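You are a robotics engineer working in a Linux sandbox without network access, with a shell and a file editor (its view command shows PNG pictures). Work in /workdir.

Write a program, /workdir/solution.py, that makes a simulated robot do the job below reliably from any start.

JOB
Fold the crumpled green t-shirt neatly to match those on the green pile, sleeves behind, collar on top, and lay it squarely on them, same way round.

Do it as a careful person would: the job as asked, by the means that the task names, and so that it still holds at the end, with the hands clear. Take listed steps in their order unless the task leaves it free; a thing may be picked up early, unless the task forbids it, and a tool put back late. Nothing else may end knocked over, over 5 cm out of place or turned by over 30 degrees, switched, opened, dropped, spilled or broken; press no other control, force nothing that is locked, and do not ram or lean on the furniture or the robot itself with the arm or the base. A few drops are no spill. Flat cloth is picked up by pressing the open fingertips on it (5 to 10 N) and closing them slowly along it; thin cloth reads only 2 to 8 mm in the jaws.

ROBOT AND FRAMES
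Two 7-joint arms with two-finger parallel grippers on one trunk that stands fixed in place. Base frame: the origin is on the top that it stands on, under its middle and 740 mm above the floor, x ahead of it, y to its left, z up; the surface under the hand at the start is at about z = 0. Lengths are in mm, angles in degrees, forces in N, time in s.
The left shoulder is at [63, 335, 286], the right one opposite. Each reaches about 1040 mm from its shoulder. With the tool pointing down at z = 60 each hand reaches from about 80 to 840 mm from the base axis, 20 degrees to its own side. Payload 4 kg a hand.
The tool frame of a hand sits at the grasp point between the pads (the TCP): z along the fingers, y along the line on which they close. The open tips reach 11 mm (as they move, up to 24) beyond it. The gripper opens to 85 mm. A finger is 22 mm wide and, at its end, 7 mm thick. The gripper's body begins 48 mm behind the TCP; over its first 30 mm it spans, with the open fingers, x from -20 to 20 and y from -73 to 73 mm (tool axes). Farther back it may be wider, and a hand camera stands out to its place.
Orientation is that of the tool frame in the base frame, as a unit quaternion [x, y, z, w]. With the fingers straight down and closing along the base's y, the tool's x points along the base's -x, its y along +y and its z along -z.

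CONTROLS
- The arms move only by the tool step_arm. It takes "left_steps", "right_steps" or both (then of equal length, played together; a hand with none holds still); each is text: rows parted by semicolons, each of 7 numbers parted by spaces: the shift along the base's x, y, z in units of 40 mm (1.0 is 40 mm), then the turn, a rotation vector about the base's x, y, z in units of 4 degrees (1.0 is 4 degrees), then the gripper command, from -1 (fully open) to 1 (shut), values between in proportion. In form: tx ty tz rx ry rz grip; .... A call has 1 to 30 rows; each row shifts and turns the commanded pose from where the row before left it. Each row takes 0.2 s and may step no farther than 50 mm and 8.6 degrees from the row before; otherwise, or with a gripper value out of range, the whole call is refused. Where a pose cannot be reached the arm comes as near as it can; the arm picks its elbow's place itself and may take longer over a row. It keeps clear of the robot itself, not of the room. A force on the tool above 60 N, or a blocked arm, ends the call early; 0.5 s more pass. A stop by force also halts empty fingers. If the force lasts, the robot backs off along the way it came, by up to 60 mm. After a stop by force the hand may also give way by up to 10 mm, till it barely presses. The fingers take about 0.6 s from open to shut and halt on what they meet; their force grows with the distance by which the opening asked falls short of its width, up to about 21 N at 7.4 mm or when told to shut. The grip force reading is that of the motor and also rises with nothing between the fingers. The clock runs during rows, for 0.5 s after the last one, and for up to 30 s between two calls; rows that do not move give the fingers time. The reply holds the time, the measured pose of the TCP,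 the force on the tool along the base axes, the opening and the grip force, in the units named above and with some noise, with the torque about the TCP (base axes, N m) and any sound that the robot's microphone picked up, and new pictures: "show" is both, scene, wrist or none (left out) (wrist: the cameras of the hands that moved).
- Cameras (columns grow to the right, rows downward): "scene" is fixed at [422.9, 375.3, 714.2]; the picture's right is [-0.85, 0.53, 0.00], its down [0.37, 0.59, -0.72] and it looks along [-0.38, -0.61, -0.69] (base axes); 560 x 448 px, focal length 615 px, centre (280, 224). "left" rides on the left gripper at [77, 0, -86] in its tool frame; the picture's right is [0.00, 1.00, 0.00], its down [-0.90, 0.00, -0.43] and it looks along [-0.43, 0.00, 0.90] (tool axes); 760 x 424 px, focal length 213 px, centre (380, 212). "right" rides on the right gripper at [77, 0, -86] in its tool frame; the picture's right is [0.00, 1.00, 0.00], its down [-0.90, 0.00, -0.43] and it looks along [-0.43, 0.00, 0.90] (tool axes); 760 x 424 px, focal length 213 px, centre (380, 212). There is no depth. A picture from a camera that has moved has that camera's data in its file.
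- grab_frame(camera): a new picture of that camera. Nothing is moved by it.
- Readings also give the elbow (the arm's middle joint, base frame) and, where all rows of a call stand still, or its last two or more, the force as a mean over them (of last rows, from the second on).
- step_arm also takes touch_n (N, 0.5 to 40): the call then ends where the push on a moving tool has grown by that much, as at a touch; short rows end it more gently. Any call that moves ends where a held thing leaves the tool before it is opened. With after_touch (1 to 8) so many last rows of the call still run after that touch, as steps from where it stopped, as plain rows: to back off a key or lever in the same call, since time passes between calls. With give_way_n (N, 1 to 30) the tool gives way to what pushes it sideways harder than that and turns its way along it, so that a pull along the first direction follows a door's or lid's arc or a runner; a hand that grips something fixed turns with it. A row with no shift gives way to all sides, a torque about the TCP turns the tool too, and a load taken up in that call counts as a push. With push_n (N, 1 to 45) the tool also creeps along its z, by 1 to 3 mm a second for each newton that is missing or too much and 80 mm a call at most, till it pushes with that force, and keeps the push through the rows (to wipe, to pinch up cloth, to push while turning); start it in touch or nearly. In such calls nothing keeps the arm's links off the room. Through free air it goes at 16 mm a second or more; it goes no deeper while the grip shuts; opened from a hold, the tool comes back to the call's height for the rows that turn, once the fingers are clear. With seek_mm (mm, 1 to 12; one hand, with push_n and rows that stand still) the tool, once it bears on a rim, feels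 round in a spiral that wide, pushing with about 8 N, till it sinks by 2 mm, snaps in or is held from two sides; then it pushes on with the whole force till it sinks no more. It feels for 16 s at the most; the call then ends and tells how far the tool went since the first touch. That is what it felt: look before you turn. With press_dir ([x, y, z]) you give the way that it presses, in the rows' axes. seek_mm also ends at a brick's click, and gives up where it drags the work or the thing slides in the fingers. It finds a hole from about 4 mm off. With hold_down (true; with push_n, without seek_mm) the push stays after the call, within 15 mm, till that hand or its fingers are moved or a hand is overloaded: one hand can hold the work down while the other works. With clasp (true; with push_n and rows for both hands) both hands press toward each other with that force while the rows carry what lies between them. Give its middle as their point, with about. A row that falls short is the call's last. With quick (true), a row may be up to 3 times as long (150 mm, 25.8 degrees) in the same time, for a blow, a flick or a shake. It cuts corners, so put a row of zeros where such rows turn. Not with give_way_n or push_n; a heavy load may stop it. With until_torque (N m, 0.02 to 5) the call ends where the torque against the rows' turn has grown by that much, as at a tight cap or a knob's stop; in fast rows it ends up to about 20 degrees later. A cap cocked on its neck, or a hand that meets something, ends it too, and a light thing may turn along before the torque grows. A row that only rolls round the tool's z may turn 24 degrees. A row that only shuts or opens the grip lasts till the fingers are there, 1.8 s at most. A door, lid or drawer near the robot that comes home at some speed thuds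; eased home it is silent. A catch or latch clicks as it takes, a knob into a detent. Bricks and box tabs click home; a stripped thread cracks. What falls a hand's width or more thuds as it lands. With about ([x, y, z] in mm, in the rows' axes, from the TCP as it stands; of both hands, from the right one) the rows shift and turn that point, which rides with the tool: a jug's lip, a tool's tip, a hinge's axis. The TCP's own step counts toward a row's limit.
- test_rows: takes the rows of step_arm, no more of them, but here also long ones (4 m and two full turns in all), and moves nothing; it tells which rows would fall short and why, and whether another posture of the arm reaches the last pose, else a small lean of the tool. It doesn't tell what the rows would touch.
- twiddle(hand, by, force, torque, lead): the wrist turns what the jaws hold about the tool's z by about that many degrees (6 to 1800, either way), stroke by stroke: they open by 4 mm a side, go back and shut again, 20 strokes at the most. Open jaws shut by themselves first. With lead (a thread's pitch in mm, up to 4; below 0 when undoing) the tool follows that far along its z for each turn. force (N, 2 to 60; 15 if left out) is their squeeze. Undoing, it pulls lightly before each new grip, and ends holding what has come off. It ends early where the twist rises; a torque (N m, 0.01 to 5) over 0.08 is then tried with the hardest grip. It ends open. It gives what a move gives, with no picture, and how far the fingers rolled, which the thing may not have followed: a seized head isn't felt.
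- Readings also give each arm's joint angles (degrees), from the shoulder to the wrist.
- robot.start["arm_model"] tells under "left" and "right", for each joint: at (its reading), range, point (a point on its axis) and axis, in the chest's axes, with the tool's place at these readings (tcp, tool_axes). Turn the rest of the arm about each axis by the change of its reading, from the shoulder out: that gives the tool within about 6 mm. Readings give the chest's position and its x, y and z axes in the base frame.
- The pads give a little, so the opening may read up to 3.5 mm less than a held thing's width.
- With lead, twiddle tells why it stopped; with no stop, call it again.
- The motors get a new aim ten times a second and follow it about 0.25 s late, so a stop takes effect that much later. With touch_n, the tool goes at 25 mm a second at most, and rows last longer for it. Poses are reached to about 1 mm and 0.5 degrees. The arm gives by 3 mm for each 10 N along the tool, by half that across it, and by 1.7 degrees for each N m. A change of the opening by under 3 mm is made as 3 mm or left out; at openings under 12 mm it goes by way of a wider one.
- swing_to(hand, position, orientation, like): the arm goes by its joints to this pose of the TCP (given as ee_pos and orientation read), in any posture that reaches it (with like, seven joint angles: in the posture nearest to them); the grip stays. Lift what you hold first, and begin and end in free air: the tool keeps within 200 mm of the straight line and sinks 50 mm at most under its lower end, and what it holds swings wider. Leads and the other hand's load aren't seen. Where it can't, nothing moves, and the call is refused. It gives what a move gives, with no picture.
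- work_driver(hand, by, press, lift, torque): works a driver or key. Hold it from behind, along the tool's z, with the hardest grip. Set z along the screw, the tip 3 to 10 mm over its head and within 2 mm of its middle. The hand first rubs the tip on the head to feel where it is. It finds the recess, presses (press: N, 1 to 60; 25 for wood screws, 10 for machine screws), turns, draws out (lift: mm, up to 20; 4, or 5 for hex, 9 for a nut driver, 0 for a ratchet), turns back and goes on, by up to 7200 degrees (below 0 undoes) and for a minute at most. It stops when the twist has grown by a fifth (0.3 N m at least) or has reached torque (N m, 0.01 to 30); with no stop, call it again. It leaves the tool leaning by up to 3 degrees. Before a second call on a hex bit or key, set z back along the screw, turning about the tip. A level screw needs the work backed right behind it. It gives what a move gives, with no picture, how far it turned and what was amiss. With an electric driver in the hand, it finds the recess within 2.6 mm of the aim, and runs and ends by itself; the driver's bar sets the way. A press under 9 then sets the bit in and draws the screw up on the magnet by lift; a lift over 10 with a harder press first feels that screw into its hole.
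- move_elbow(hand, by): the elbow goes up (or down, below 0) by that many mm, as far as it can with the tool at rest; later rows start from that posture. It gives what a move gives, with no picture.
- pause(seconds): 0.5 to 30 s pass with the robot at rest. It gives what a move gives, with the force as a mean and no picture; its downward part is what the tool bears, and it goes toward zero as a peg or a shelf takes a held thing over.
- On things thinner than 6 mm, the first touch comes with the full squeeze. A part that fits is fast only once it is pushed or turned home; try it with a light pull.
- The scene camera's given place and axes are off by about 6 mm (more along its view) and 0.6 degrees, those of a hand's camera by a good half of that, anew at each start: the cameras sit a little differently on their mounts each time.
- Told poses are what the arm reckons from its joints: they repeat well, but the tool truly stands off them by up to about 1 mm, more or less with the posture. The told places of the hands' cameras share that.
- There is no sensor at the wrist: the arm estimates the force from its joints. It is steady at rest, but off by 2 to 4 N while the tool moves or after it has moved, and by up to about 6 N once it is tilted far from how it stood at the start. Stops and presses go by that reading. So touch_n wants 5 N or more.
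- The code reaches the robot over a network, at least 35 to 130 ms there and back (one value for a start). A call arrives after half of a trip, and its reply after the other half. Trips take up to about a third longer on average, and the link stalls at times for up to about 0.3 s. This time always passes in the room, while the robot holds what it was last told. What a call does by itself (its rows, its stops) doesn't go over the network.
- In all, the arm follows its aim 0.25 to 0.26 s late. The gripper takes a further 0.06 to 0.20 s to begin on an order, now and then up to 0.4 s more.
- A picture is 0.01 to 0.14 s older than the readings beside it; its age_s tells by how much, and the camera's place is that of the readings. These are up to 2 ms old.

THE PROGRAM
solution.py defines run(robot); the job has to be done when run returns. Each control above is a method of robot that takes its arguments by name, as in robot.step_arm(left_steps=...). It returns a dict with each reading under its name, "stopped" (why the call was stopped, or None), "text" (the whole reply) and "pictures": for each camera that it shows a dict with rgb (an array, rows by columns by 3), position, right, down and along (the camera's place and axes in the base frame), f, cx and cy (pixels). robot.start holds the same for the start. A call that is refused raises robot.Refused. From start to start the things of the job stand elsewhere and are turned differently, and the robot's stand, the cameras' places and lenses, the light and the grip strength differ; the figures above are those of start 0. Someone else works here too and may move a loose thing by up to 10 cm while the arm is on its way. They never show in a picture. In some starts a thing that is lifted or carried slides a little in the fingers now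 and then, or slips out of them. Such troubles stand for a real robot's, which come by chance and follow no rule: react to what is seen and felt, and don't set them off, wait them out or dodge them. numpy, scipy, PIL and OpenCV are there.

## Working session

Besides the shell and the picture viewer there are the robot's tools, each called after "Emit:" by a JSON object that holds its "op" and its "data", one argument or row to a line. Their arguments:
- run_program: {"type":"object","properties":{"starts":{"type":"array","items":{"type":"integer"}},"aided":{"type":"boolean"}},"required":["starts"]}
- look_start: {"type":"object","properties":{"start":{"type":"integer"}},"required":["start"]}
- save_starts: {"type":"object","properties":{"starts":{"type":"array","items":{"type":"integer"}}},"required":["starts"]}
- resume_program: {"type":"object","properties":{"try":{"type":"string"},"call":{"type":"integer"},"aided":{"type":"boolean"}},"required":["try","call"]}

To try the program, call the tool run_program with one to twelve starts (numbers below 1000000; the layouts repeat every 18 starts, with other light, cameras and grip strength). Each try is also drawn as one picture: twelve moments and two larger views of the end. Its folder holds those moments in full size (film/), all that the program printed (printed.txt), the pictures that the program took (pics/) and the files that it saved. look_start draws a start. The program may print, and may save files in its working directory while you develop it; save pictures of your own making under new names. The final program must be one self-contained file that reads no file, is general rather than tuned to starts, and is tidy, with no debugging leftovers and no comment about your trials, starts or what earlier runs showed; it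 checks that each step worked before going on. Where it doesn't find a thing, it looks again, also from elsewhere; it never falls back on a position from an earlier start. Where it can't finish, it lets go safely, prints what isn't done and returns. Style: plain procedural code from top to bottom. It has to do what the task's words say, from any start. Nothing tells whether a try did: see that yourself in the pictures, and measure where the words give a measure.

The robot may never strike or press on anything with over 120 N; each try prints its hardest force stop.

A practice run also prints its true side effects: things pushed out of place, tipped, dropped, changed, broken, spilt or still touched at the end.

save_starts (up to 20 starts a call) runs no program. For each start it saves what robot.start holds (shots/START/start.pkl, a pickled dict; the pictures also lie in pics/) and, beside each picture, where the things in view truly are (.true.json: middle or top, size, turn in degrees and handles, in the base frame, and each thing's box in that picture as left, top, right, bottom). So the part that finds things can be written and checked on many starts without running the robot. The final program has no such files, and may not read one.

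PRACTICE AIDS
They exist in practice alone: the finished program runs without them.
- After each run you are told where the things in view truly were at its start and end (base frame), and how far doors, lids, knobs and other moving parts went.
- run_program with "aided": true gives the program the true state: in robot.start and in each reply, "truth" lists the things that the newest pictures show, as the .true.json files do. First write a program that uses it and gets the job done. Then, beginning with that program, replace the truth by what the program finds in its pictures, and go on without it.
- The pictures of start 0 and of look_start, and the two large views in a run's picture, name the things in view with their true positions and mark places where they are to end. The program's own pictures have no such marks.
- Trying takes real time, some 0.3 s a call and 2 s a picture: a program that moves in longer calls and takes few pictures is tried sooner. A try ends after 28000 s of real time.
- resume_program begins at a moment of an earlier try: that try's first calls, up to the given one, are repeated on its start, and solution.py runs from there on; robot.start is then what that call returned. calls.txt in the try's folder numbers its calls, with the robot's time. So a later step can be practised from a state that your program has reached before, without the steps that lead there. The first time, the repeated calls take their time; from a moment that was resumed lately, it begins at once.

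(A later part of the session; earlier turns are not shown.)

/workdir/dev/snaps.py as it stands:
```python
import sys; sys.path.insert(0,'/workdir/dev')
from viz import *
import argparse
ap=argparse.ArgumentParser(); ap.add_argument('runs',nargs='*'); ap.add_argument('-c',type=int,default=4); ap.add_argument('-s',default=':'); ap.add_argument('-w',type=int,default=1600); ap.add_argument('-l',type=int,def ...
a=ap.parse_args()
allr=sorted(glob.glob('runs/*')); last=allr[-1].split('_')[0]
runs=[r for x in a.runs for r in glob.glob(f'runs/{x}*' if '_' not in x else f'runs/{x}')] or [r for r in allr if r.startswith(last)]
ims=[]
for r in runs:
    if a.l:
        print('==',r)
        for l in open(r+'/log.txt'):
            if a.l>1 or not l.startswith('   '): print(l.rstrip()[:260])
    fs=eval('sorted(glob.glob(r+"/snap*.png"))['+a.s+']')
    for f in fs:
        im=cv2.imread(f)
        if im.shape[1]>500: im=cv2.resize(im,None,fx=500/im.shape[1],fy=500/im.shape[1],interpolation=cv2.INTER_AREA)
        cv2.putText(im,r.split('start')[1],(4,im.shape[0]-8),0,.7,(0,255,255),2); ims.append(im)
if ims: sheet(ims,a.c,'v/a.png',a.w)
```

```bash
cd /workdir; python3 dev/snaps.py -l 1 -c 7 -s 2: -w 1960 | grep -v -E "^print|^pile|drag_out" | cut -c1-170
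```

```text
== runs/027_start0
spot [228. -60.   0.]
SPREAD [] None up False area 26652 []
SPREAD ['drag'] None up True area 38928 [3.6]
SPREAD ['drag'] None up True area 43056 [2.0]
SHORT {'left': array([290., 277., 330.]), 'right': array([ 474., -188.,  330.])} ["stopped in row 8 (right hand): the force on the tool changed by as much as was asked; t
lay_out right [412.  92. 255.] 22 span 414 409 [3.6, 2.8]
SPREAD ['open'] None up True area 85536 [3.2, 2.8]
SHORT {'left': array([656.,  53., 330.]), 'right': array([ 195., -139.,  330.])} ["stopped in row 5 (right hand): the force on the tool changed by as much as was asked; t
lay_out right [412.  92. 255.] 22 span 406 401 [2.4, 3.2]
SPREAD ['open'] [239.7 -76.8  35.2] up False area 86228 [2.4, 3.2]
lay_out left [236. -60.   0.] 0 span 415 415 [2.4, 2.8]
SPREAD ['sleeves'] [107.5 -71.8   1.2] up False area 97760 [2.4, 2.8]
pull_hem {'left': array([489.3,  46.9]), 'right': array([ 495.3, -181.8])} 45.75
SPREAD ['hem'] [220.9 -50.1   0. ] up False area 116624 [2.0, 1.6]
flat? [222. 219.] 0.953 [223.  -51.2  -0.6] [228. -60.   0.]
FLAT [223.  -51.2  -0.6]
== runs/027_start12
spot [228. 124.   0.]
SPREAD [] None up False area 26484 []
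SPREAD ['drag'] None up False area 48392 [2.6]
SPREAD ['drag'] None up False area 55264 [2.3]
SHORT {'left': array([475., 322., 330.]), 'right': array([ 309., -150.,  330.])} ["stopped in row 10 (right hand): the force on the tool changed by as much as was asked; 
lay_out right [484. 340. 180.] 28 span 399 426 [1.7, 2.6]
SPREAD ['open'] [266.2 445.2 326.3] up False area 79640 [1.7, 2.6]
lay_out left [252. 124.   0.] 0 span 415 415 [2.0, 2.3]
SPREAD ['sleeves'] [147.2 128.7  -1.4] up False area 96484 [2.0, 2.3]
pull_hem {'left': array([499.4, 224.2]), 'right': array([511.3,   4. ])} 37.75
SPREAD ['hem'] [236.4 142.8  -2.5] up False area 114504 [2.3, 1.7]
flat? [227. 214.] 0.949 [236.  137.5  -1.4] [228. 124.   0.]
FLAT [236.  137.5  -1.4]
== runs/027_start14
spot [236.  36.   0.]
SPREAD [] None up False area 26512 []
SPREAD ['drag'] None up False area 45508 [2.0]
SPREAD ['drag'] None up False area 56684 [2.5]
SHORT {'left': array([370., 374., 330.]), 'right': array([ 356., -126.,  330.])} ["stopped in row 12 (left hand): the force on the tool changed by as much as was asked; t
lay_out right [516. -52. 150.] 9 span 391 418 [2.5, 2.5]
SPREAD ['open'] [278.1 -37.2   8.2] up True area 83184 [2.5, 2.5]
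lay_out left [268.  44. -30.] 34 span 410 410 [3.2, 2.0]
SPREAD ['turn'] None up False area 67952 [3.2, 2.0]
SHORT {'left': array([559.,  78., 330.]), 'right': array([ 112., -145.,  330.])} ["stopped in row 11 (right hand): the force on the tool changed by as much as was asked; 
lay_out right [516. -60. 150.] 9 span 388 412 [2.5, 1.5]
SPREAD ['open'] [ 591.6 -108.   148.7] up False area 92788 [2.5, 1.5]
lay_out right [396. -92.  90.] 28 span 415 415 [2.5, 2.5]
SPREAD ['sleeves'] None up False area 89056 [2.0, 2.0]
SHORT {'left': array([232., 163., 330.]), 'right': array([ 637., -130.,  330.])} ["stopped in row 11 (right hand): the force on the tool changed by as much as was asked; 
lay_out right [524. -52. 150.] 9 span 403 436 [2.0, 2.5]
SPREAD ['open'] [281.  -59.1   8.9] up False area 81756 [2.0, 2.5]
lay_out left [204.  -4.   0.] 0 span 415 415 [2.5, 2.5]
SPREAD ['sleeves'] [87.4 -2.8 -0.7] up False area 101404 [2.5, 2.5]
pull_hem {'left': array([461.5, 114. ]), 'right': array([ 449. , -104.4])} 48.13247843250127
SPREAD ['hem'] [237.6   9.7   1.7] up False area 115052 [2.8, 2.0]
flat? [222. 224.] 0.939 [237.4  13.8   1.4] [236.  36.   0.]
FLAT [237.4  13.8   1.4]
== runs/027_start4
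spot [ 212. -212.    0.]
SPREAD [] None up False area 27252 []
SPREAD ['drag'] None up True area 35840 [2.4]
SPREAD ['drag'] None up True area 44576 [2.4]
SHORT {'left': array([300.,  30., 330.]), 'right': array([ 508., -425.,  330.])} ["stopped in row 8 (left hand): the force on the tool changed by as much as was asked; th
lay_out right [ 404. -156.  105.] 46 span 406 407 [2.0, 2.4]
SPREAD ['open'] [ 430.6 -254.9  107.2] up True area 103484 [2.0, 2.4]
lay_out left [ 164. -284.    0.] 43 span 427 427 [3.2, 2.4]
SPREAD ['turn'] None up False area 69808 [3.2, 2.4]
SHORT {'left': array([441., 333., 300.]), 'right': array([ 150., -510.,  110.])} ['right hand out of reach, approached as far as the arm can: row 10 (row 10: joint 1 at i
TROUBLE a pose was out of reach
```

View /workdir/v/a.png

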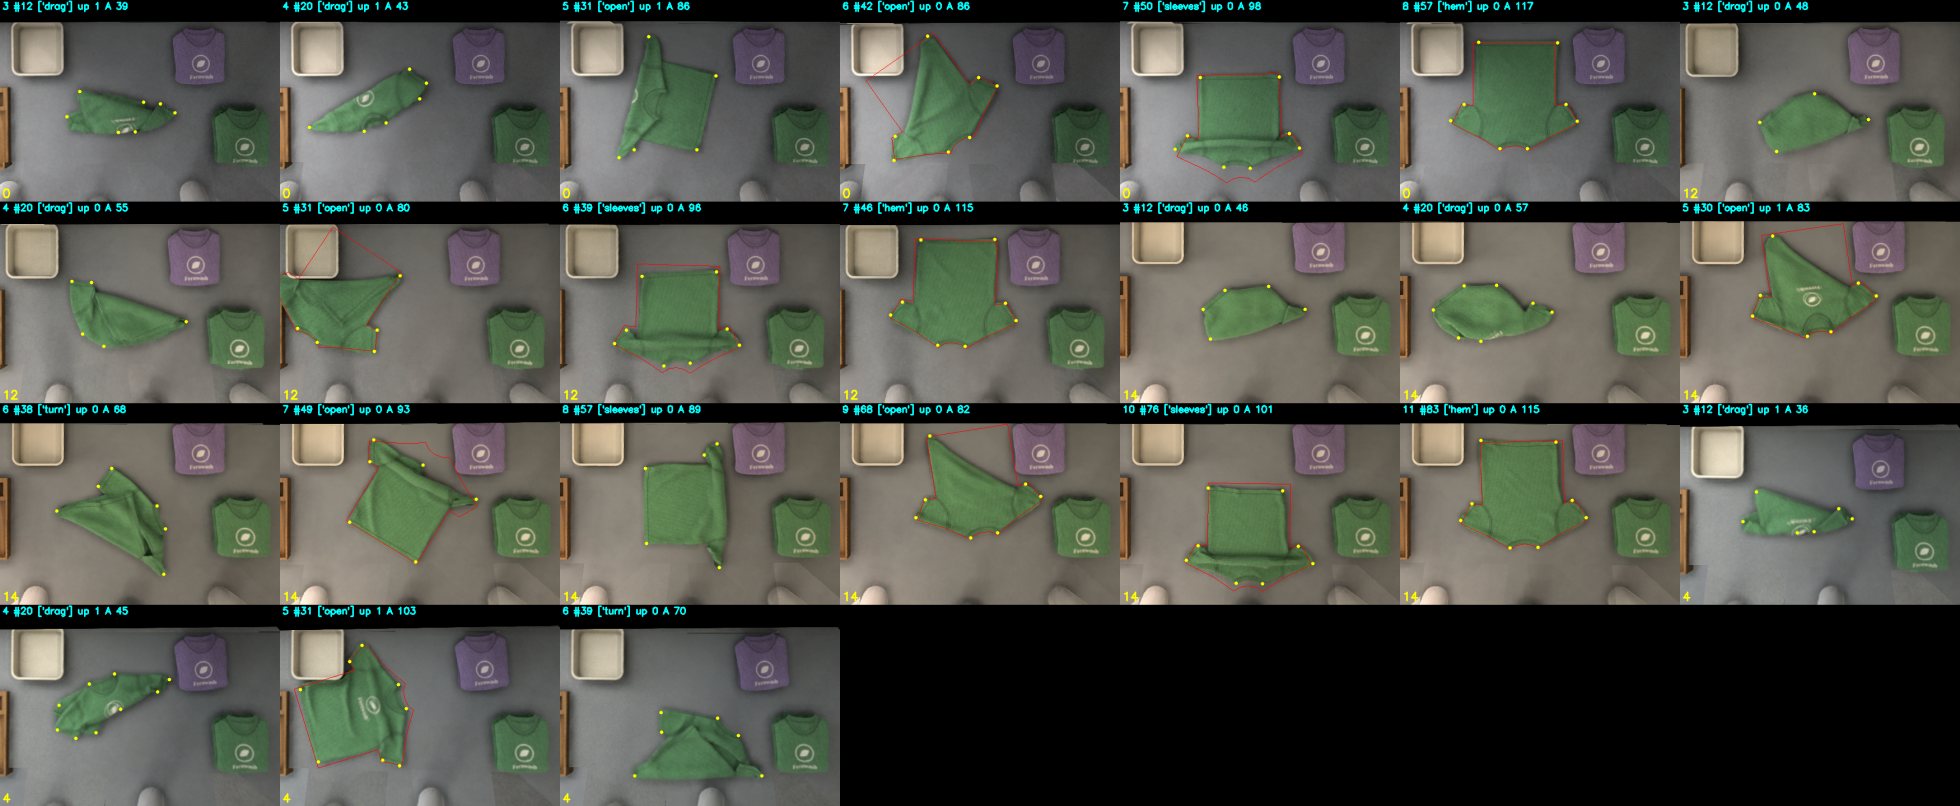

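```bash
cd /workdir; ls; wc -l sol/*.py; cat sol/a_motion.py
```

```text
dev
pics
runs
shots
sol
solution.py
start0
v
  281 sol/a_motion.py
  306 sol/b_vision.py
  455 sol/c_task.py
   34 sol/z_debug.py
 1076 total
"""Fold the crumpled green t-shirt and lay it on the green pile.

The shirt is hung from its far ends until its sleeves show, spread face down with the collar toward
the robot, folded in at both sides and then in half, and turned over onto the pile by the fold.
Lengths are in mm and angles in degrees, in the base frame.
"""
import itertools
import math

import cv2
import numpy as np
from scipy import ndimage as ndi
from scipy.optimize import minimize
from scipy.spatial.distance import cdist
from scipy.spatial.transform import Rotation as Rot

HANDS = ("left", "right")
SIDE = {"left": 1, "right": -1}
OTHER = {"left": "right", "right": "left"}
SHOULDER = {h: np.array([61.0, 333.0 * SIDE[h], 286.0]) for h in HANDS}
UPPER_ARM, FOREARM, HAND = 421.0, 314.0, 309.5
TIP = 24.5  # the shut fingertips reach this far beyond the TCP
HOLDING = 0.7  # least opening that shows cloth in the jaws
LOOK_HEIGHT = 400.0

S = {}  # the robot, its last reply, the commanded poses and what has been found


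class Trouble(Exception):
    """A step did not work; the shirt has to be looked at anew."""


# ---------------------------------------------------------------- geometry

def unit(v):
    v = np.asarray(v, float)
    return v / max(np.linalg.norm(v), 1e-9)


def heading(angle):
    return np.array([math.cos(math.radians(angle)), math.sin(math.radians(angle))])


def bearing(v):
    return math.degrees(math.atan2(v[1], v[0]))


def wrap(angle):
    return (angle + 180) % 360 - 180


def placed(pose, points):
    """Points of a frame with the pose (x, y, angle), in the base frame."""
    return np.asarray(pose[:2]) + np.asarray(points, float) @ np.array([heading(pose[2]), heading(pose[2] + 90)])


def local(pose, points):
    """Points of the base frame, in the frame with this pose."""
    return (np.asarray(points, float) - pose[:2]) @ np.array([heading(pose[2]), heading(pose[2] + 90)]).T


# ---------------------------------------------------------------- the arms
# A hand's pose is the place of its shut fingertips, its yaw and its lean. At yaw 0 the fingers close
# along y with the camera toward -x. The lean is a level vector, in degrees, that swings the tips its way.

def attitude(yaw, lean):
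    tilt = Rot.from_rotvec(np.radians([lean[1], -lean[0], 0]))
    return tilt * Rot.from_euler("z", yaw, degrees=True) * Rot.from_quat([0, 1, 0, 0])


def pointing(lean):
    angle = math.radians(math.hypot(*lean))
    return np.array([*(unit(lean) * math.sin(angle)), -math.cos(angle)])


def azimuth(h, p):
    return bearing(np.asarray(p[:2]) - SHOULDER[h][:2])


def wrist_and_elbow(h, tip, lean):
    wrist = np.asarray(tip, float) - (HAND + TIP) * pointing(lean)
    span = wrist - SHOULDER[h]
    d = np.linalg.norm(span)
    slope = math.asin(span[2] / d) - math.acos(np.clip((d * d + FOREARM ** 2 - UPPER_ARM ** 2) / (2 * d * FOREARM), -1, 1))
    return wrist, wrist - FOREARM * np.array([*(unit(span[:2]) * math.cos(slope)), math.sin(slope)])


def in_reach(h, tip, lean, margin=0.0):
    wrist, elbow = wrist_and_elbow(h, tip, lean)
    bend = math.degrees(math.acos(np.clip((wrist - elbow) @ pointing(lean) / FOREARM, -1, 1)))
    tipped_back = (SHOULDER[h] - elbow)[:2] @ unit((wrist - SHOULDER[h])[:2])
    return 258 + margin < np.linalg.norm(wrist - SHOULDER[h]) < 705 - margin and bend < 105 - margin / 4 and tipped_back < 35


def reach_lean(h, tip, wanted):
    """The lean nearest to the wanted one with which the arm reaches the tip."""
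    outward = heading(azimuth(h, tip))
    for extra in sorted(range(-50, 91), key=abs):
        if in_reach(h, tip, wanted + extra * outward):
            return wanted + extra * outward
    return wanted


def level_lean(h, xy, yaw, wanted=0.0):
    """Like reach_lean at the table, but only about the closing line, which keeps both fingertips down."""
    for angle in sorted(range(-55, 56), key=lambda a: abs(a - wanted)):
        if all(in_reach(h, (*xy, z), angle * heading(yaw), 6) for z in (0, 50)):
            return angle * heading(yaw)
    return None


def body(h, pose):
    """Spheres (x, y, z, radius) that cover an arm."""
    lean = reach_lean(h, pose["tip"], pose["lean"])
    wrist, elbow = wrist_and_elbow(h, pose["tip"], lean)
    hand = np.array([(0, 0, -15, 16), (0, 0, -60, 36), (0, 30, -100, 30), (0, -30, -100, 30), (77, 25, -115, 25),
                     (77, -25, -115, 25)] + [(0, 0, -back, 44) for back in range(135, 340, 50)], float)
    hand[:, :3] = pose["tip"] + attitude(pose["yaw"], lean).apply(hand[:, :3])
    joints = [wrist, elbow, SHOULDER[h], SHOULDER[h] * (1, 1, 0)]
    links = [(*(a + (b - a) * t), 47) for a, b in zip(joints, joints[1:]) for t in np.linspace(0.15, 1, 6)]
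    return np.vstack([hand, links])


def leeway(poses):
    """How far the arms in these poses stay from each other, the walls, the trunk and the wrists' stops."""
    left, right = (body(h, poses[h]) for h in HANDS)
    both = np.vstack([left, right])
    apart = np.linalg.norm(left[:, None, :3] - right[:, :3], axis=2) - left[:, None, 3] - right[:, 3]
    walls = lookup(S["walls"], both[:, :2]) - both[:, 3]
    trunk = np.linalg.norm(both[:, :2], axis=1) - both[:, 3] - 45
    own = min(np.linalg.norm(arm[:8, None, :3] - arm[-6:, :3], axis=2).min() for arm in (left, right)) - 85
    twist = max(abs(poses[h]["yaw"] - azimuth(h, poses[h]["tip"]) - 180) for h in HANDS)
    if not all(in_reach(h, p["tip"], reach_lean(h, p["tip"], p["lean"])) for h, p in poses.items()):
        return -100.0
    return min(apart.min(), walls.min() + 15, trunk.min() + 15, own, 165 - twist)


def gap(h):
    return S["reply"][h + "_finger_gap"]


def measured(h):
    reply = S["reply"]
    turn = Rot.from_quat(reply[h + "_orientation"])
    axis = turn.apply([0, 0, 1.0])
    lean = unit(axis[:2]) * math.degrees(math.acos(np.clip(-axis[2], -1, 1)))
    tip = np.array(reply[h + "_ee_pos"]) + TIP * axis
    yaw = bearing((attitude(0, lean).inv() * turn).apply([1.0, 0, 0]) * [1, -1, 1])
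    guess = azimuth(h, tip) + 180 - SIDE[h] * reply[h + "_joint angles"][6]
    return {"tip": tip, "yaw": guess + wrap(yaw - guess), "lean": lean, "tilt": lean}


def to(xy=None, z=None, yaw=None, lean=None, gap=None, speed=45.0, rows=1):
    """A waypoint; what is left out stays as it is. The speed is in mm a row."""
    return {"xy": xy, "z": z, "yaw": yaw, "lean": lean, "gap": gap, "speed": speed, "rows": rows}


def arrived(pose, point):
    xy = pose["tip"][:2] if point["xy"] is None else point["xy"]
    z = pose["tip"][2] if point["z"] is None else point["z"]
    goal = {key: pose[key] if point[key] is None else point[key] for key in ("yaw", "lean", "gap")}
    return dict(goal, tip=np.array([*xy, z], float), lean=np.array(goal["lean"], float))


def leg(h, start, goal, count):
    """The rows that take a hand from one pose to the next, and the pose reached."""
    rows, last = [], start
    off = start["tilt"] - reach_lean(h, start["tip"], start["lean"])
    for t in np.arange(1, count + 1) / count:
        pose = {key: start[key] + (goal[key] - start[key]) * t for key in ("tip", "yaw", "lean", "gap")}
        pose["tilt"] = reach_lean(h, pose["tip"], pose["lean"]) + off * (1 - t)
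        shift = pose["tip"] - last["tip"] - TIP * (pointing(pose["tilt"]) - pointing(last["tilt"]))
        turn = (attitude(pose["yaw"], pose["tilt"]) * attitude(last["yaw"], last["tilt"]).inv()).as_rotvec()
        rows.append([*(shift / 40), *(np.degrees(turn) / 4), np.clip(1 - pose["gap"] / 42.5, -1, 1)])
        last = pose
    return np.array(rows), last


def as_steps(rows):
    return {h + "_steps": "; ".join(" ".join(f"{x:.5f}" for x in row) for row in part) for h, part in rows.items()}


def play(paths, show=None, **options):
    """Moves the hands along their waypoints, in step; tells whether they got to the end."""
    poses = {h: S["pose"][h] for h in paths}
    rows = {h: [] for h in paths}
    for points in zip(*paths.values()):
        goals = {h: arrived(poses[h], point) for h, point in zip(paths, points)}
        count = max(max(point["rows"], math.ceil(np.linalg.norm(goals[h]["tip"] - poses[h]["tip"]) / point["speed"]))
                    for h, point in zip(paths, points))
        for _ in range(8):
            legs = {h: leg(h, poses[h], goals[h], count) for h in paths}
            worst = max(max(np.linalg.norm(r[:3]) / 1.24, np.linalg.norm(r[3:6]) / 2.12) for part, _ in legs.values() for r in part)
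            if worst <= 1:
                break
            count = math.ceil(count * min(worst, 2))
        for h in paths:
            rows[h] += list(legs[h][0])
            poses[h] = legs[h][1]
    total = len(rows[h])
    for first in range(0, total, 30):
        if show and first + 30 >= total:
            options["show"] = show
        S["reply"] = S["robot"].step_arm(**as_steps({h: rows[h][first:first + 30] for h in paths}), **options)
        log("call")
        if S["reply"]["stopped"] or "out of reach" in S["reply"]["text"]:
            note("SHORT", {h: np.round(poses[h]["tip"]) for h in paths}, extra())
            for h in paths:
                S["pose"][h] = dict(measured(h), gap=S["pose"][h]["gap"])
            return False
    S["pose"].update(poses)
    return True


def passable(stations):
    """Asks the robot whether it can follow these stations from where it is."""
    rows = {}
    for h, path in together(stations).items():
        rows[h], pose = [], S["pose"][h]
        for point in path:
            part, pose = leg(h, pose, arrived(pose, point), max(1, 30 // len(path)))
            rows[h] += list(part)
    text = S["robot"].test_rows(**as_steps(rows))["text"]
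    note("   test_rows", text[:200])
    return "fall short" not in text


def move(paths, show=None):
    if not play(paths, show):
        raise Trouble(S["reply"]["stopped"] or "a pose was out of reach")


def together(stations):
    """Turns a list of waypoints for both hands into a path for each."""
    return {h: [station[h] for station in stations] for h in stations[0]}


def swing(start, goal):
    """Stations between two poses of both hands, which wheel round each other instead of passing close."""
    ends = []
    for poses in (start, goal):
        left, right = poses["left"]["tip"][:2], poses["right"]["tip"][:2]
        ends.append(np.array([*((left + right) / 2), np.linalg.norm(left - right) / 2, 90 + wrap(bearing(left - right) - 90)]))
    count = 2 + int(abs(ends[1][3] - ends[0][3]) // 25)
    stations = []
    for t in np.arange(1, count + 1) / count:
        x, y, half, angle = ends[0] + (ends[1] - ends[0]) * t
        mix = {h: {key: start[h][key] + (goal[h][key] - start[h][key]) * t for key in ("tip", "yaw", "lean")} for h in HANDS}
        stations.append({h: to((x, y) + SIDE[h] * half * heading(angle), mix[h]["tip"][2], mix[h]["yaw"], mix[h]["lean"]) for h in HANDS})
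    return stations


def travel(points, show=None):
    """Takes both hands through the air to these waypoints."""
    goal = {h: arrived(S["pose"][h], points[h]) for h in HANDS}
    stations = swing(S["pose"], goal)
    for h in HANDS:
        stations[-1][h]["gap"] = points[h]["gap"]
    move(together(stations), show)


def leeway_along(poses, stations):
    """The least leeway of the arms as they go from these poses through these stations."""
    least = leeway(poses)
    for station in stations:
        poses = {h: arrived(poses[h], station[h]) if h in station else poses[h] for h in HANDS}
        least = min(least, leeway(poses))
    return least


def aside(poses, stations=()):
    """Adds a pose for the idle hand, if there is one, that keeps it out of the other's way."""
    if len(poses) == 2:
        return poses
    h = OTHER[next(iter(poses))]
    options = []
    for angle, radius in itertools.product(range(0, 91, 15), (260, 380)):
        tip = np.array([*(SHOULDER[h][:2] + radius * heading(SIDE[h] * angle)), 300.0])
        both = dict(poses, **{h: {"tip": tip, "yaw": 180.0 + SIDE[h] * angle, "lean": np.zeros(2), "gap": 85.0}})
        options.append((min(leeway_along(both, stations), 60) - 0.03 * np.linalg.norm(tip - S["pose"][h]["tip"]), both))
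    return max(options, key=lambda option: option[0])[1]
```

```bash
cd /workdir; cat sol/b_vision.py
```

```text
# ---------------------------------------------------------------- pictures

CELL = 2.0
XS, YS = np.arange(20, 860, CELL), np.arange(-940, 760, CELL)
GRID = np.dstack(np.meshgrid(XS, YS, indexing="ij"))
GREEN = 0.17  # how much greener than the table the cloth is at its edge (log of the colour ratio)
OWN_FINGERS = np.array([(60, 424), (160, 300), (230, 285), (282, 238), (314, 238), (314, 345), (446, 345), (446, 238),
                        (478, 238), (530, 285), (600, 300), (700, 424)])


def lookup(chart, points):
    """The values of a map of the table at these points."""
    cells = np.rint((np.asarray(points) - GRID[0, 0]) / CELL).astype(int)
    return chart[cells[..., 0].clip(0, len(XS) - 1), cells[..., 1].clip(0, len(YS) - 1)]


def depth_in(mask):
    """The distance to the edge of a mask: above zero within it, below zero outside."""
    return CELL * (ndi.distance_transform_edt(mask) - ndi.distance_transform_edt(~mask)) + np.where(mask, -0.5, 0.5) * CELL


def sample(picture, points, z, blur=0.6):
    """The log colours that a picture shows at these points of a level plane, and where it shows them at all."""
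    rays = np.dstack([points, np.full(points.shape[:2], z)]) - np.asarray(picture["position"])
    along = np.maximum(rays @ np.asarray(picture["along"]), 1e-3)
    u = (picture["cx"] - 0.5 + picture["f"] * (rays @ np.asarray(picture["right"])) / along).astype(np.float32)
    v = (picture["cy"] - 0.5 + picture["f"] * (rays @ np.asarray(picture["down"])) / along).astype(np.float32)
    colours = np.log(cv2.GaussianBlur(picture["rgb"].astype(np.float32), (0, 0), blur) + 4)
    clear = np.ones(colours.shape[:2], np.uint8)
    cv2.fillPoly(clear, [OWN_FINGERS], 0)
    return cv2.remap(colours, u, v, cv2.INTER_LINEAR), cv2.remap(clear, u, v, cv2.INTER_NEAREST) > 0


def hue(colours):
    """Red and blue against green."""
    return colours[..., ::2] - colours[..., 1:2]


def greenness(h, colours):
    return -(hue(colours) - S["table hue"][h]).max(axis=-1)


def pictures(hands=HANDS):
    return [(h, S["reply"]["pictures"][h]) for h in hands]


def table_hue(picture):
    """The commonest hue below a camera; it stands for the table in that camera's colour cast."""
    colours, seen = sample(picture, GRID, 0, 2.0)
    near = seen & (np.linalg.norm(GRID - picture["position"][:2], axis=2) < 300)
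    hues = hue(colours)[near]
    hues = hues[hues.max(axis=1) > -0.22]
    counts, reds, blues = np.histogram2d(*hues.T, bins=100, range=[[-0.5, 0.5]] * 2)
    i, j = np.unravel_index(ndi.gaussian_filter(counts, 1.5).argmax(), counts.shape)
    return np.array([reds[i], blues[j]]) + 0.005


def green_map(views, z):
    """Where all the views that reach show green at that height, and where any view reaches."""
    votes, seen = np.ones(GRID.shape[:2], bool), np.zeros(GRID.shape[:2], bool)
    for h, picture in views:
        colours, shown = sample(picture, GRID, z)
        votes &= ndi.binary_closing(shown & (greenness(h, colours) > GREEN), iterations=6) | ~shown
        seen |= shown
    return votes & seen, seen


def patches(mask, least=4000):
    """The connected parts of a mask with their holes filled, largest first."""
    labels, count = ndi.label(ndi.binary_opening(mask, iterations=2))
    areas = ndi.sum(np.ones(mask.shape), labels, range(1, count + 1)) * CELL ** 2
    return [ndi.binary_fill_holes(labels == k + 1) for k in np.argsort(-areas) if areas[k] > least]


def print_on(views, mask, z):
    """The points of a patch of cloth that show the white print."""
    inner = ndi.binary_erosion(mask, iterations=3)
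    best = np.zeros((0, 2))
    for h, picture in views:
        colours, shown = sample(picture, GRID, z)
        if (inner & shown).any():
            red = colours[..., 0] - np.median(colours[..., 0][inner & shown])
            tint = hue(colours) - S["table hue"][h]
            white = inner & shown & (red > 0.45) & (greenness(h, colours) < GREEN) & (tint[..., 0] > tint[..., 1] + 0.03)
            if white.sum() > len(best):
                best = GRID[white]
    return best


def drawn(polygon):
    mask = np.zeros(GRID.shape[:2], np.uint8)
    cv2.fillPoly(mask, [np.rint((np.asarray(polygon) - GRID[0, 0])[:, ::-1] / CELL * 16).astype(np.int32)], 1, shift=4)
    return mask > 0


def hull(points):
    return drawn(cv2.convexHull(points.astype(np.float32))[:, 0])


def edge_along(mask, start, direction, limit=260):
    """The first point outside a mask on the way from a point within it."""
    way = np.asarray(start) + np.arange(0, limit, 0.5)[:, None] * direction
    return way[np.argmin(lookup(mask, way))]


def box_of(mask):
    """The pose of the rectangle that fits the sides of a patch, and its two sizes."""
    points = GRID[mask]
    contour = GRID[mask & ~ndi.binary_erosion(mask)]
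    centre, _, angle = cv2.minAreaRect(points.astype(np.float32))
    fits = []
    for turn in np.arange(-8, 8.1, 0.5):
        rim = local((*centre, angle + turn), contour)
        low, high = np.percentile(rim, [8, 92], axis=0)
        fits.append((np.minimum(np.minimum(abs(rim - low), abs(rim - high)).min(axis=1), 6).mean(), angle + turn))
    angle = min(fits)[1]
    flat = local((*centre, angle), points)
    low, high = flat.min(axis=0) - CELL / 2, flat.max(axis=0) + CELL / 2
    return np.array([*placed((*centre, angle), (low + high) / 2), angle]), high - low


# ---------------------------------------------------------------- the table and the pile

def bare_and_taken(views):
    """Where these views show the bare table, and where they show a thing that is not green."""
    bare, taken, cloth = (np.zeros(GRID.shape[:2]) for _ in range(3))
    for h, picture in views:
        colours, shown = sample(picture, GRID, 0, 1.5)
        tint = hue(colours) - S["table hue"][h]
        plain = shown & (abs(tint).max(axis=2) < 0.085) & (tint[..., 0] - tint[..., 1] < 0.065)
        green = shown & (greenness(h, colours) > 0.06) & ndi.binary_dilation(greenness(h, colours) > GREEN, iterations=5)
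        weight = 1 / np.linalg.norm(np.dstack([GRID, np.zeros(bare.shape)]) - picture["position"], axis=2) ** 6
        bare += weight * plain
        cloth += weight * green
        taken += weight * (shown & ~plain & ~green)
    taken = ndi.binary_opening(taken > bare + cloth, iterations=3)
    return (bare > 0) & ~taken, taken


def map_table(views):
    """Maps the walls, the things on the table, and how well each hand reaches down to it and high over it."""
    bare, S["things"] = bare_and_taken(views)
    table = GRID[patches(ndi.binary_closing(bare, iterations=2))[0]]
    rim = np.vstack([table, table * (0, 1) - (100, 0), table * (1, 0) + (0, YS[-1] + 100)])
    S["walls"] = depth_in(hull(rim))
    S["low"], S["high"] = {}, {}
    for h in HANDS:
        own, other, trunk = (np.linalg.norm(GRID - at, axis=2) for at in (SHOULDER[h][:2], SHOULDER[OTHER[h]][:2], (0, 0)))
        S["low"][h] = np.minimum.reduce([own - 165, 710 - own, other - 150, trunk - 125, S["walls"] - 55, GRID[..., 0] - 140])
        S["high"][h] = np.minimum.reduce([own - 150, 800 - own, other - 170, trunk - 140, S["walls"] - 60, GRID[..., 0] - 115])


def map_room(shirt, other_cloth):
    """Maps how far it is from each place to the nearest thing but the shirt."""
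    taken = (S["things"] & ~ndi.binary_dilation(shirt, iterations=6)) | (S["walls"] < 0)
    for patch in other_cloth:
        taken |= hull(GRID[patch])
    for centre in (SHOULDER["left"][:2], SHOULDER["right"][:2], (0, 0)):
        taken |= np.linalg.norm(GRID - centre, axis=2) < 50
    S["room"] = depth_in(~taken)


def best_spot(angle, needs):
    """The pose at this angle that falls least short of the needs: (map, points, value wanted, weight) each."""
    places = GRID[::4, ::4][S["room"][::4, ::4] > 0]
    cost = 0
    for chart, points, wanted, weight in needs:
        values = lookup(chart, places[:, None] + placed((0, 0, angle), points))
        cost = cost + weight * (np.maximum(0, wanted - values) ** 2).mean(axis=1)
    return math.sqrt(cost.min()), np.array([*places[cost.argmin()], angle])


def pile_in(views, z):
    """The pile as these views show it at that height: the squarest green patch that bears the print."""
    green, seen = green_map(views, z)
    found = []
    for patch in patches(green, 15000):
        pose, size = box_of(patch)
        fill = patch.sum() * CELL ** 2 / size.prod()
        white = print_on(views, patch, z)
        if fill > 0.82 and len(white) > 40 and seen[ndi.binary_dilation(patch, iterations=2)].mean() > 0.995:
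            quarters = round(wrap(bearing(white.mean(axis=0) - pose[:2]) - pose[2]) / 90)
            pose[2] = wrap(pose[2] + 90 * quarters)
            found.append((fill, {"pose": pose, "size": size[::-1] if quarters % 2 else size, "mask": patch}))
    return max(found, key=lambda item: item[0])[1] if found else None


def print_height(views, centre):
    """The height at which two views agree best on the cloth round a point."""
    points = centre + np.dstack(np.meshgrid(*[np.arange(-70, 71, 1.5)] * 2, indexing="ij"))
    scores = {}
    for z in range(10, 150):
        (a, seen_a), (b, seen_b) = (sample(picture, points, z) for _, picture in views)
        both = seen_a & seen_b
        if both.mean() > 0.4:
            scores[z] = np.corrcoef(a[..., 0][both], b[..., 0][both])[0, 1]
    note("print height", max(scores, key=scores.get), max(scores.values()))
    return max(scores, key=scores.get)


# ---------------------------------------------------------------- the shirt's outline
# In the shirt's own frame u runs from the collar's tips to the hem and v across.

LENGTH, HALF_WIDTH = 385.0, 147.0
SLEEVE_END = np.array([98.0, 225.0])
HALF_OUTLINE = np.array([(18, 0), (14, 28), (0, 50), (26, 90), (48, 125), SLEEVE_END, (165, 190), (162, HALF_WIDTH), (LENGTH, HALF_WIDTH)])
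OUTLINE = np.vstack([HALF_OUTLINE[::-1] * (1, -1), HALF_OUTLINE[1:]])
YOKE = OUTLINE[2:-2]  # from cuff to cuff by way of the collar


def beads(line, step=10.0):
    """Points along a line of the outline, and the directions from them into the cloth."""
    points, inward = [], []
    for a, b in zip(line, line[1:]):
        count = max(1, round(np.linalg.norm(b - a) / step))
        points += [a + (b - a) * (k + 0.5) / count for k in range(count)]
        inward += [heading(bearing(b - a) - 90)] * count
    return np.array(points), np.array(inward)


def closed(polygon):
    return np.vstack([polygon, polygon[:1]])


def settle(mask, line, pose):
    """Moves a pose till the line lies on the edge of the mask; also gives the share of it that does."""
    depth = depth_in(mask)
    points, inward = beads(line)
    middle = points.mean(axis=0)

    def pose_of(x):
        return np.array([*placed((x[0], x[1], x[2] / 3), -middle), x[2] / 3])

    def depth_at(x, shift):
        cells = (placed(pose_of(x), points + shift * inward) - GRID[0, 0]) / CELL
        return ndi.map_coordinates(depth, cells.T, order=1, mode="nearest")

    def misfit(x):
        return np.log1p((depth_at(x, 0) / 4) ** 2).mean()

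    start = np.array([*placed(pose, middle), pose[2] * 3])
    best = minimize(misfit, start, method="Nelder-Mead", options={"initial_simplex": start + 10 * np.eye(4, 3), "xatol": 0.2}).x
    return pose_of(best), np.mean((depth_at(best, 12) > 0) & (depth_at(best, -12) < 0))


def find_line(mask, line):
    """The pose in which a line of the outline fits the edge of the mask best, and how well."""
    signs = cv2.GaussianBlur(mask[::2, ::2].astype(np.float32), (0, 0), 1.5)
    points, inward = beads(line)
    middle = points.mean(axis=0)
    tries = []
    for angle in range(0, 360, 6):
        kernel = np.zeros((151, 151), np.float32)
        for shift in (12, -12):
            cells = np.rint(placed((0, 0, angle), points - middle + shift * inward) / (2 * CELL)).astype(int) + 75
            np.add.at(kernel, tuple(cells.T), shift)
        score = cv2.filter2D(signs, -1, kernel, borderType=cv2.BORDER_CONSTANT)
        i, j = np.unravel_index(score.argmax(), score.shape)
        tries.append((score[i, j], (*placed((*GRID[2 * i, 2 * j], angle), -middle), angle)))
    return max((settle(mask, line, pose) for _, pose in sorted(tries, reverse=True)[:5]), key=lambda fit: fit[1])


def find_shirt(mask):
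    """The shirt's pose, if the line of its shoulders or most of its body shows; else None."""
    pose, fit = find_line(mask, YOKE)
    wholes = [find_line(mask, closed(OUTLINE))[0], settle(mask, closed(OUTLINE), pose)[0]]
    whole = max(wholes, key=lambda p: overlap(mask, placed(p, OUTLINE)))
    share = overlap(mask, placed(whole, OUTLINE))
    note("   find_shirt yoke", round(fit, 2), pose, "whole", round(share, 2), whole)
    return pose if fit > 0.84 else whole if share > 0.76 else None


def overlap(mask, polygon):
    shape = drawn(polygon)
    return (mask & shape).sum() / (mask | shape).sum()


def tip_toward(points, reach):
    """The point of the cloth that reaches farthest by this measure, and the bearing from there into the cloth."""
    tip = points[reach > reach.max() - 3]
    tip = tip[np.linalg.norm(tip - points[reach.argmax()], axis=1) < 15].mean(axis=0)
    inward = bearing(points[np.linalg.norm(points - tip, axis=1) < 40].mean(axis=0) - tip)
    return tip - 2 * heading(inward), inward


def tips_of(shirt):
    """The tips of the cloth: each with the bearing into the cloth, and with how much blunter it is than a square corner."""
    points, rim = GRID[shirt], GRID[shirt & ~ndi.binary_erosion(shirt)]
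    near = cdist(rim, points) < 45
    share = near.sum(axis=1) * CELL ** 2 / (math.pi * 45 ** 2)
    tips = []
    while share.min() < 0.45:
        k = share.argmin()
        inward = bearing(points[near[k]].mean(axis=0) - rim[k])
        tips.append((rim[k] - heading(inward), inward, max(0, share[k] - 0.28)))
        share[np.linalg.norm(rim - rim[k], axis=1) < 60] = 1
    return tips


def corner(shirt, pose, near, outward):
    """The tip of the cloth near a point of the shirt's frame that lies farthest out in a direction of that frame."""
    points = GRID[shirt]
    flat = local(pose, points)
    return tip_toward(points, flat @ unit(outward) - 3 * np.maximum(0, np.linalg.norm(flat - near, axis=1) - 80))
```

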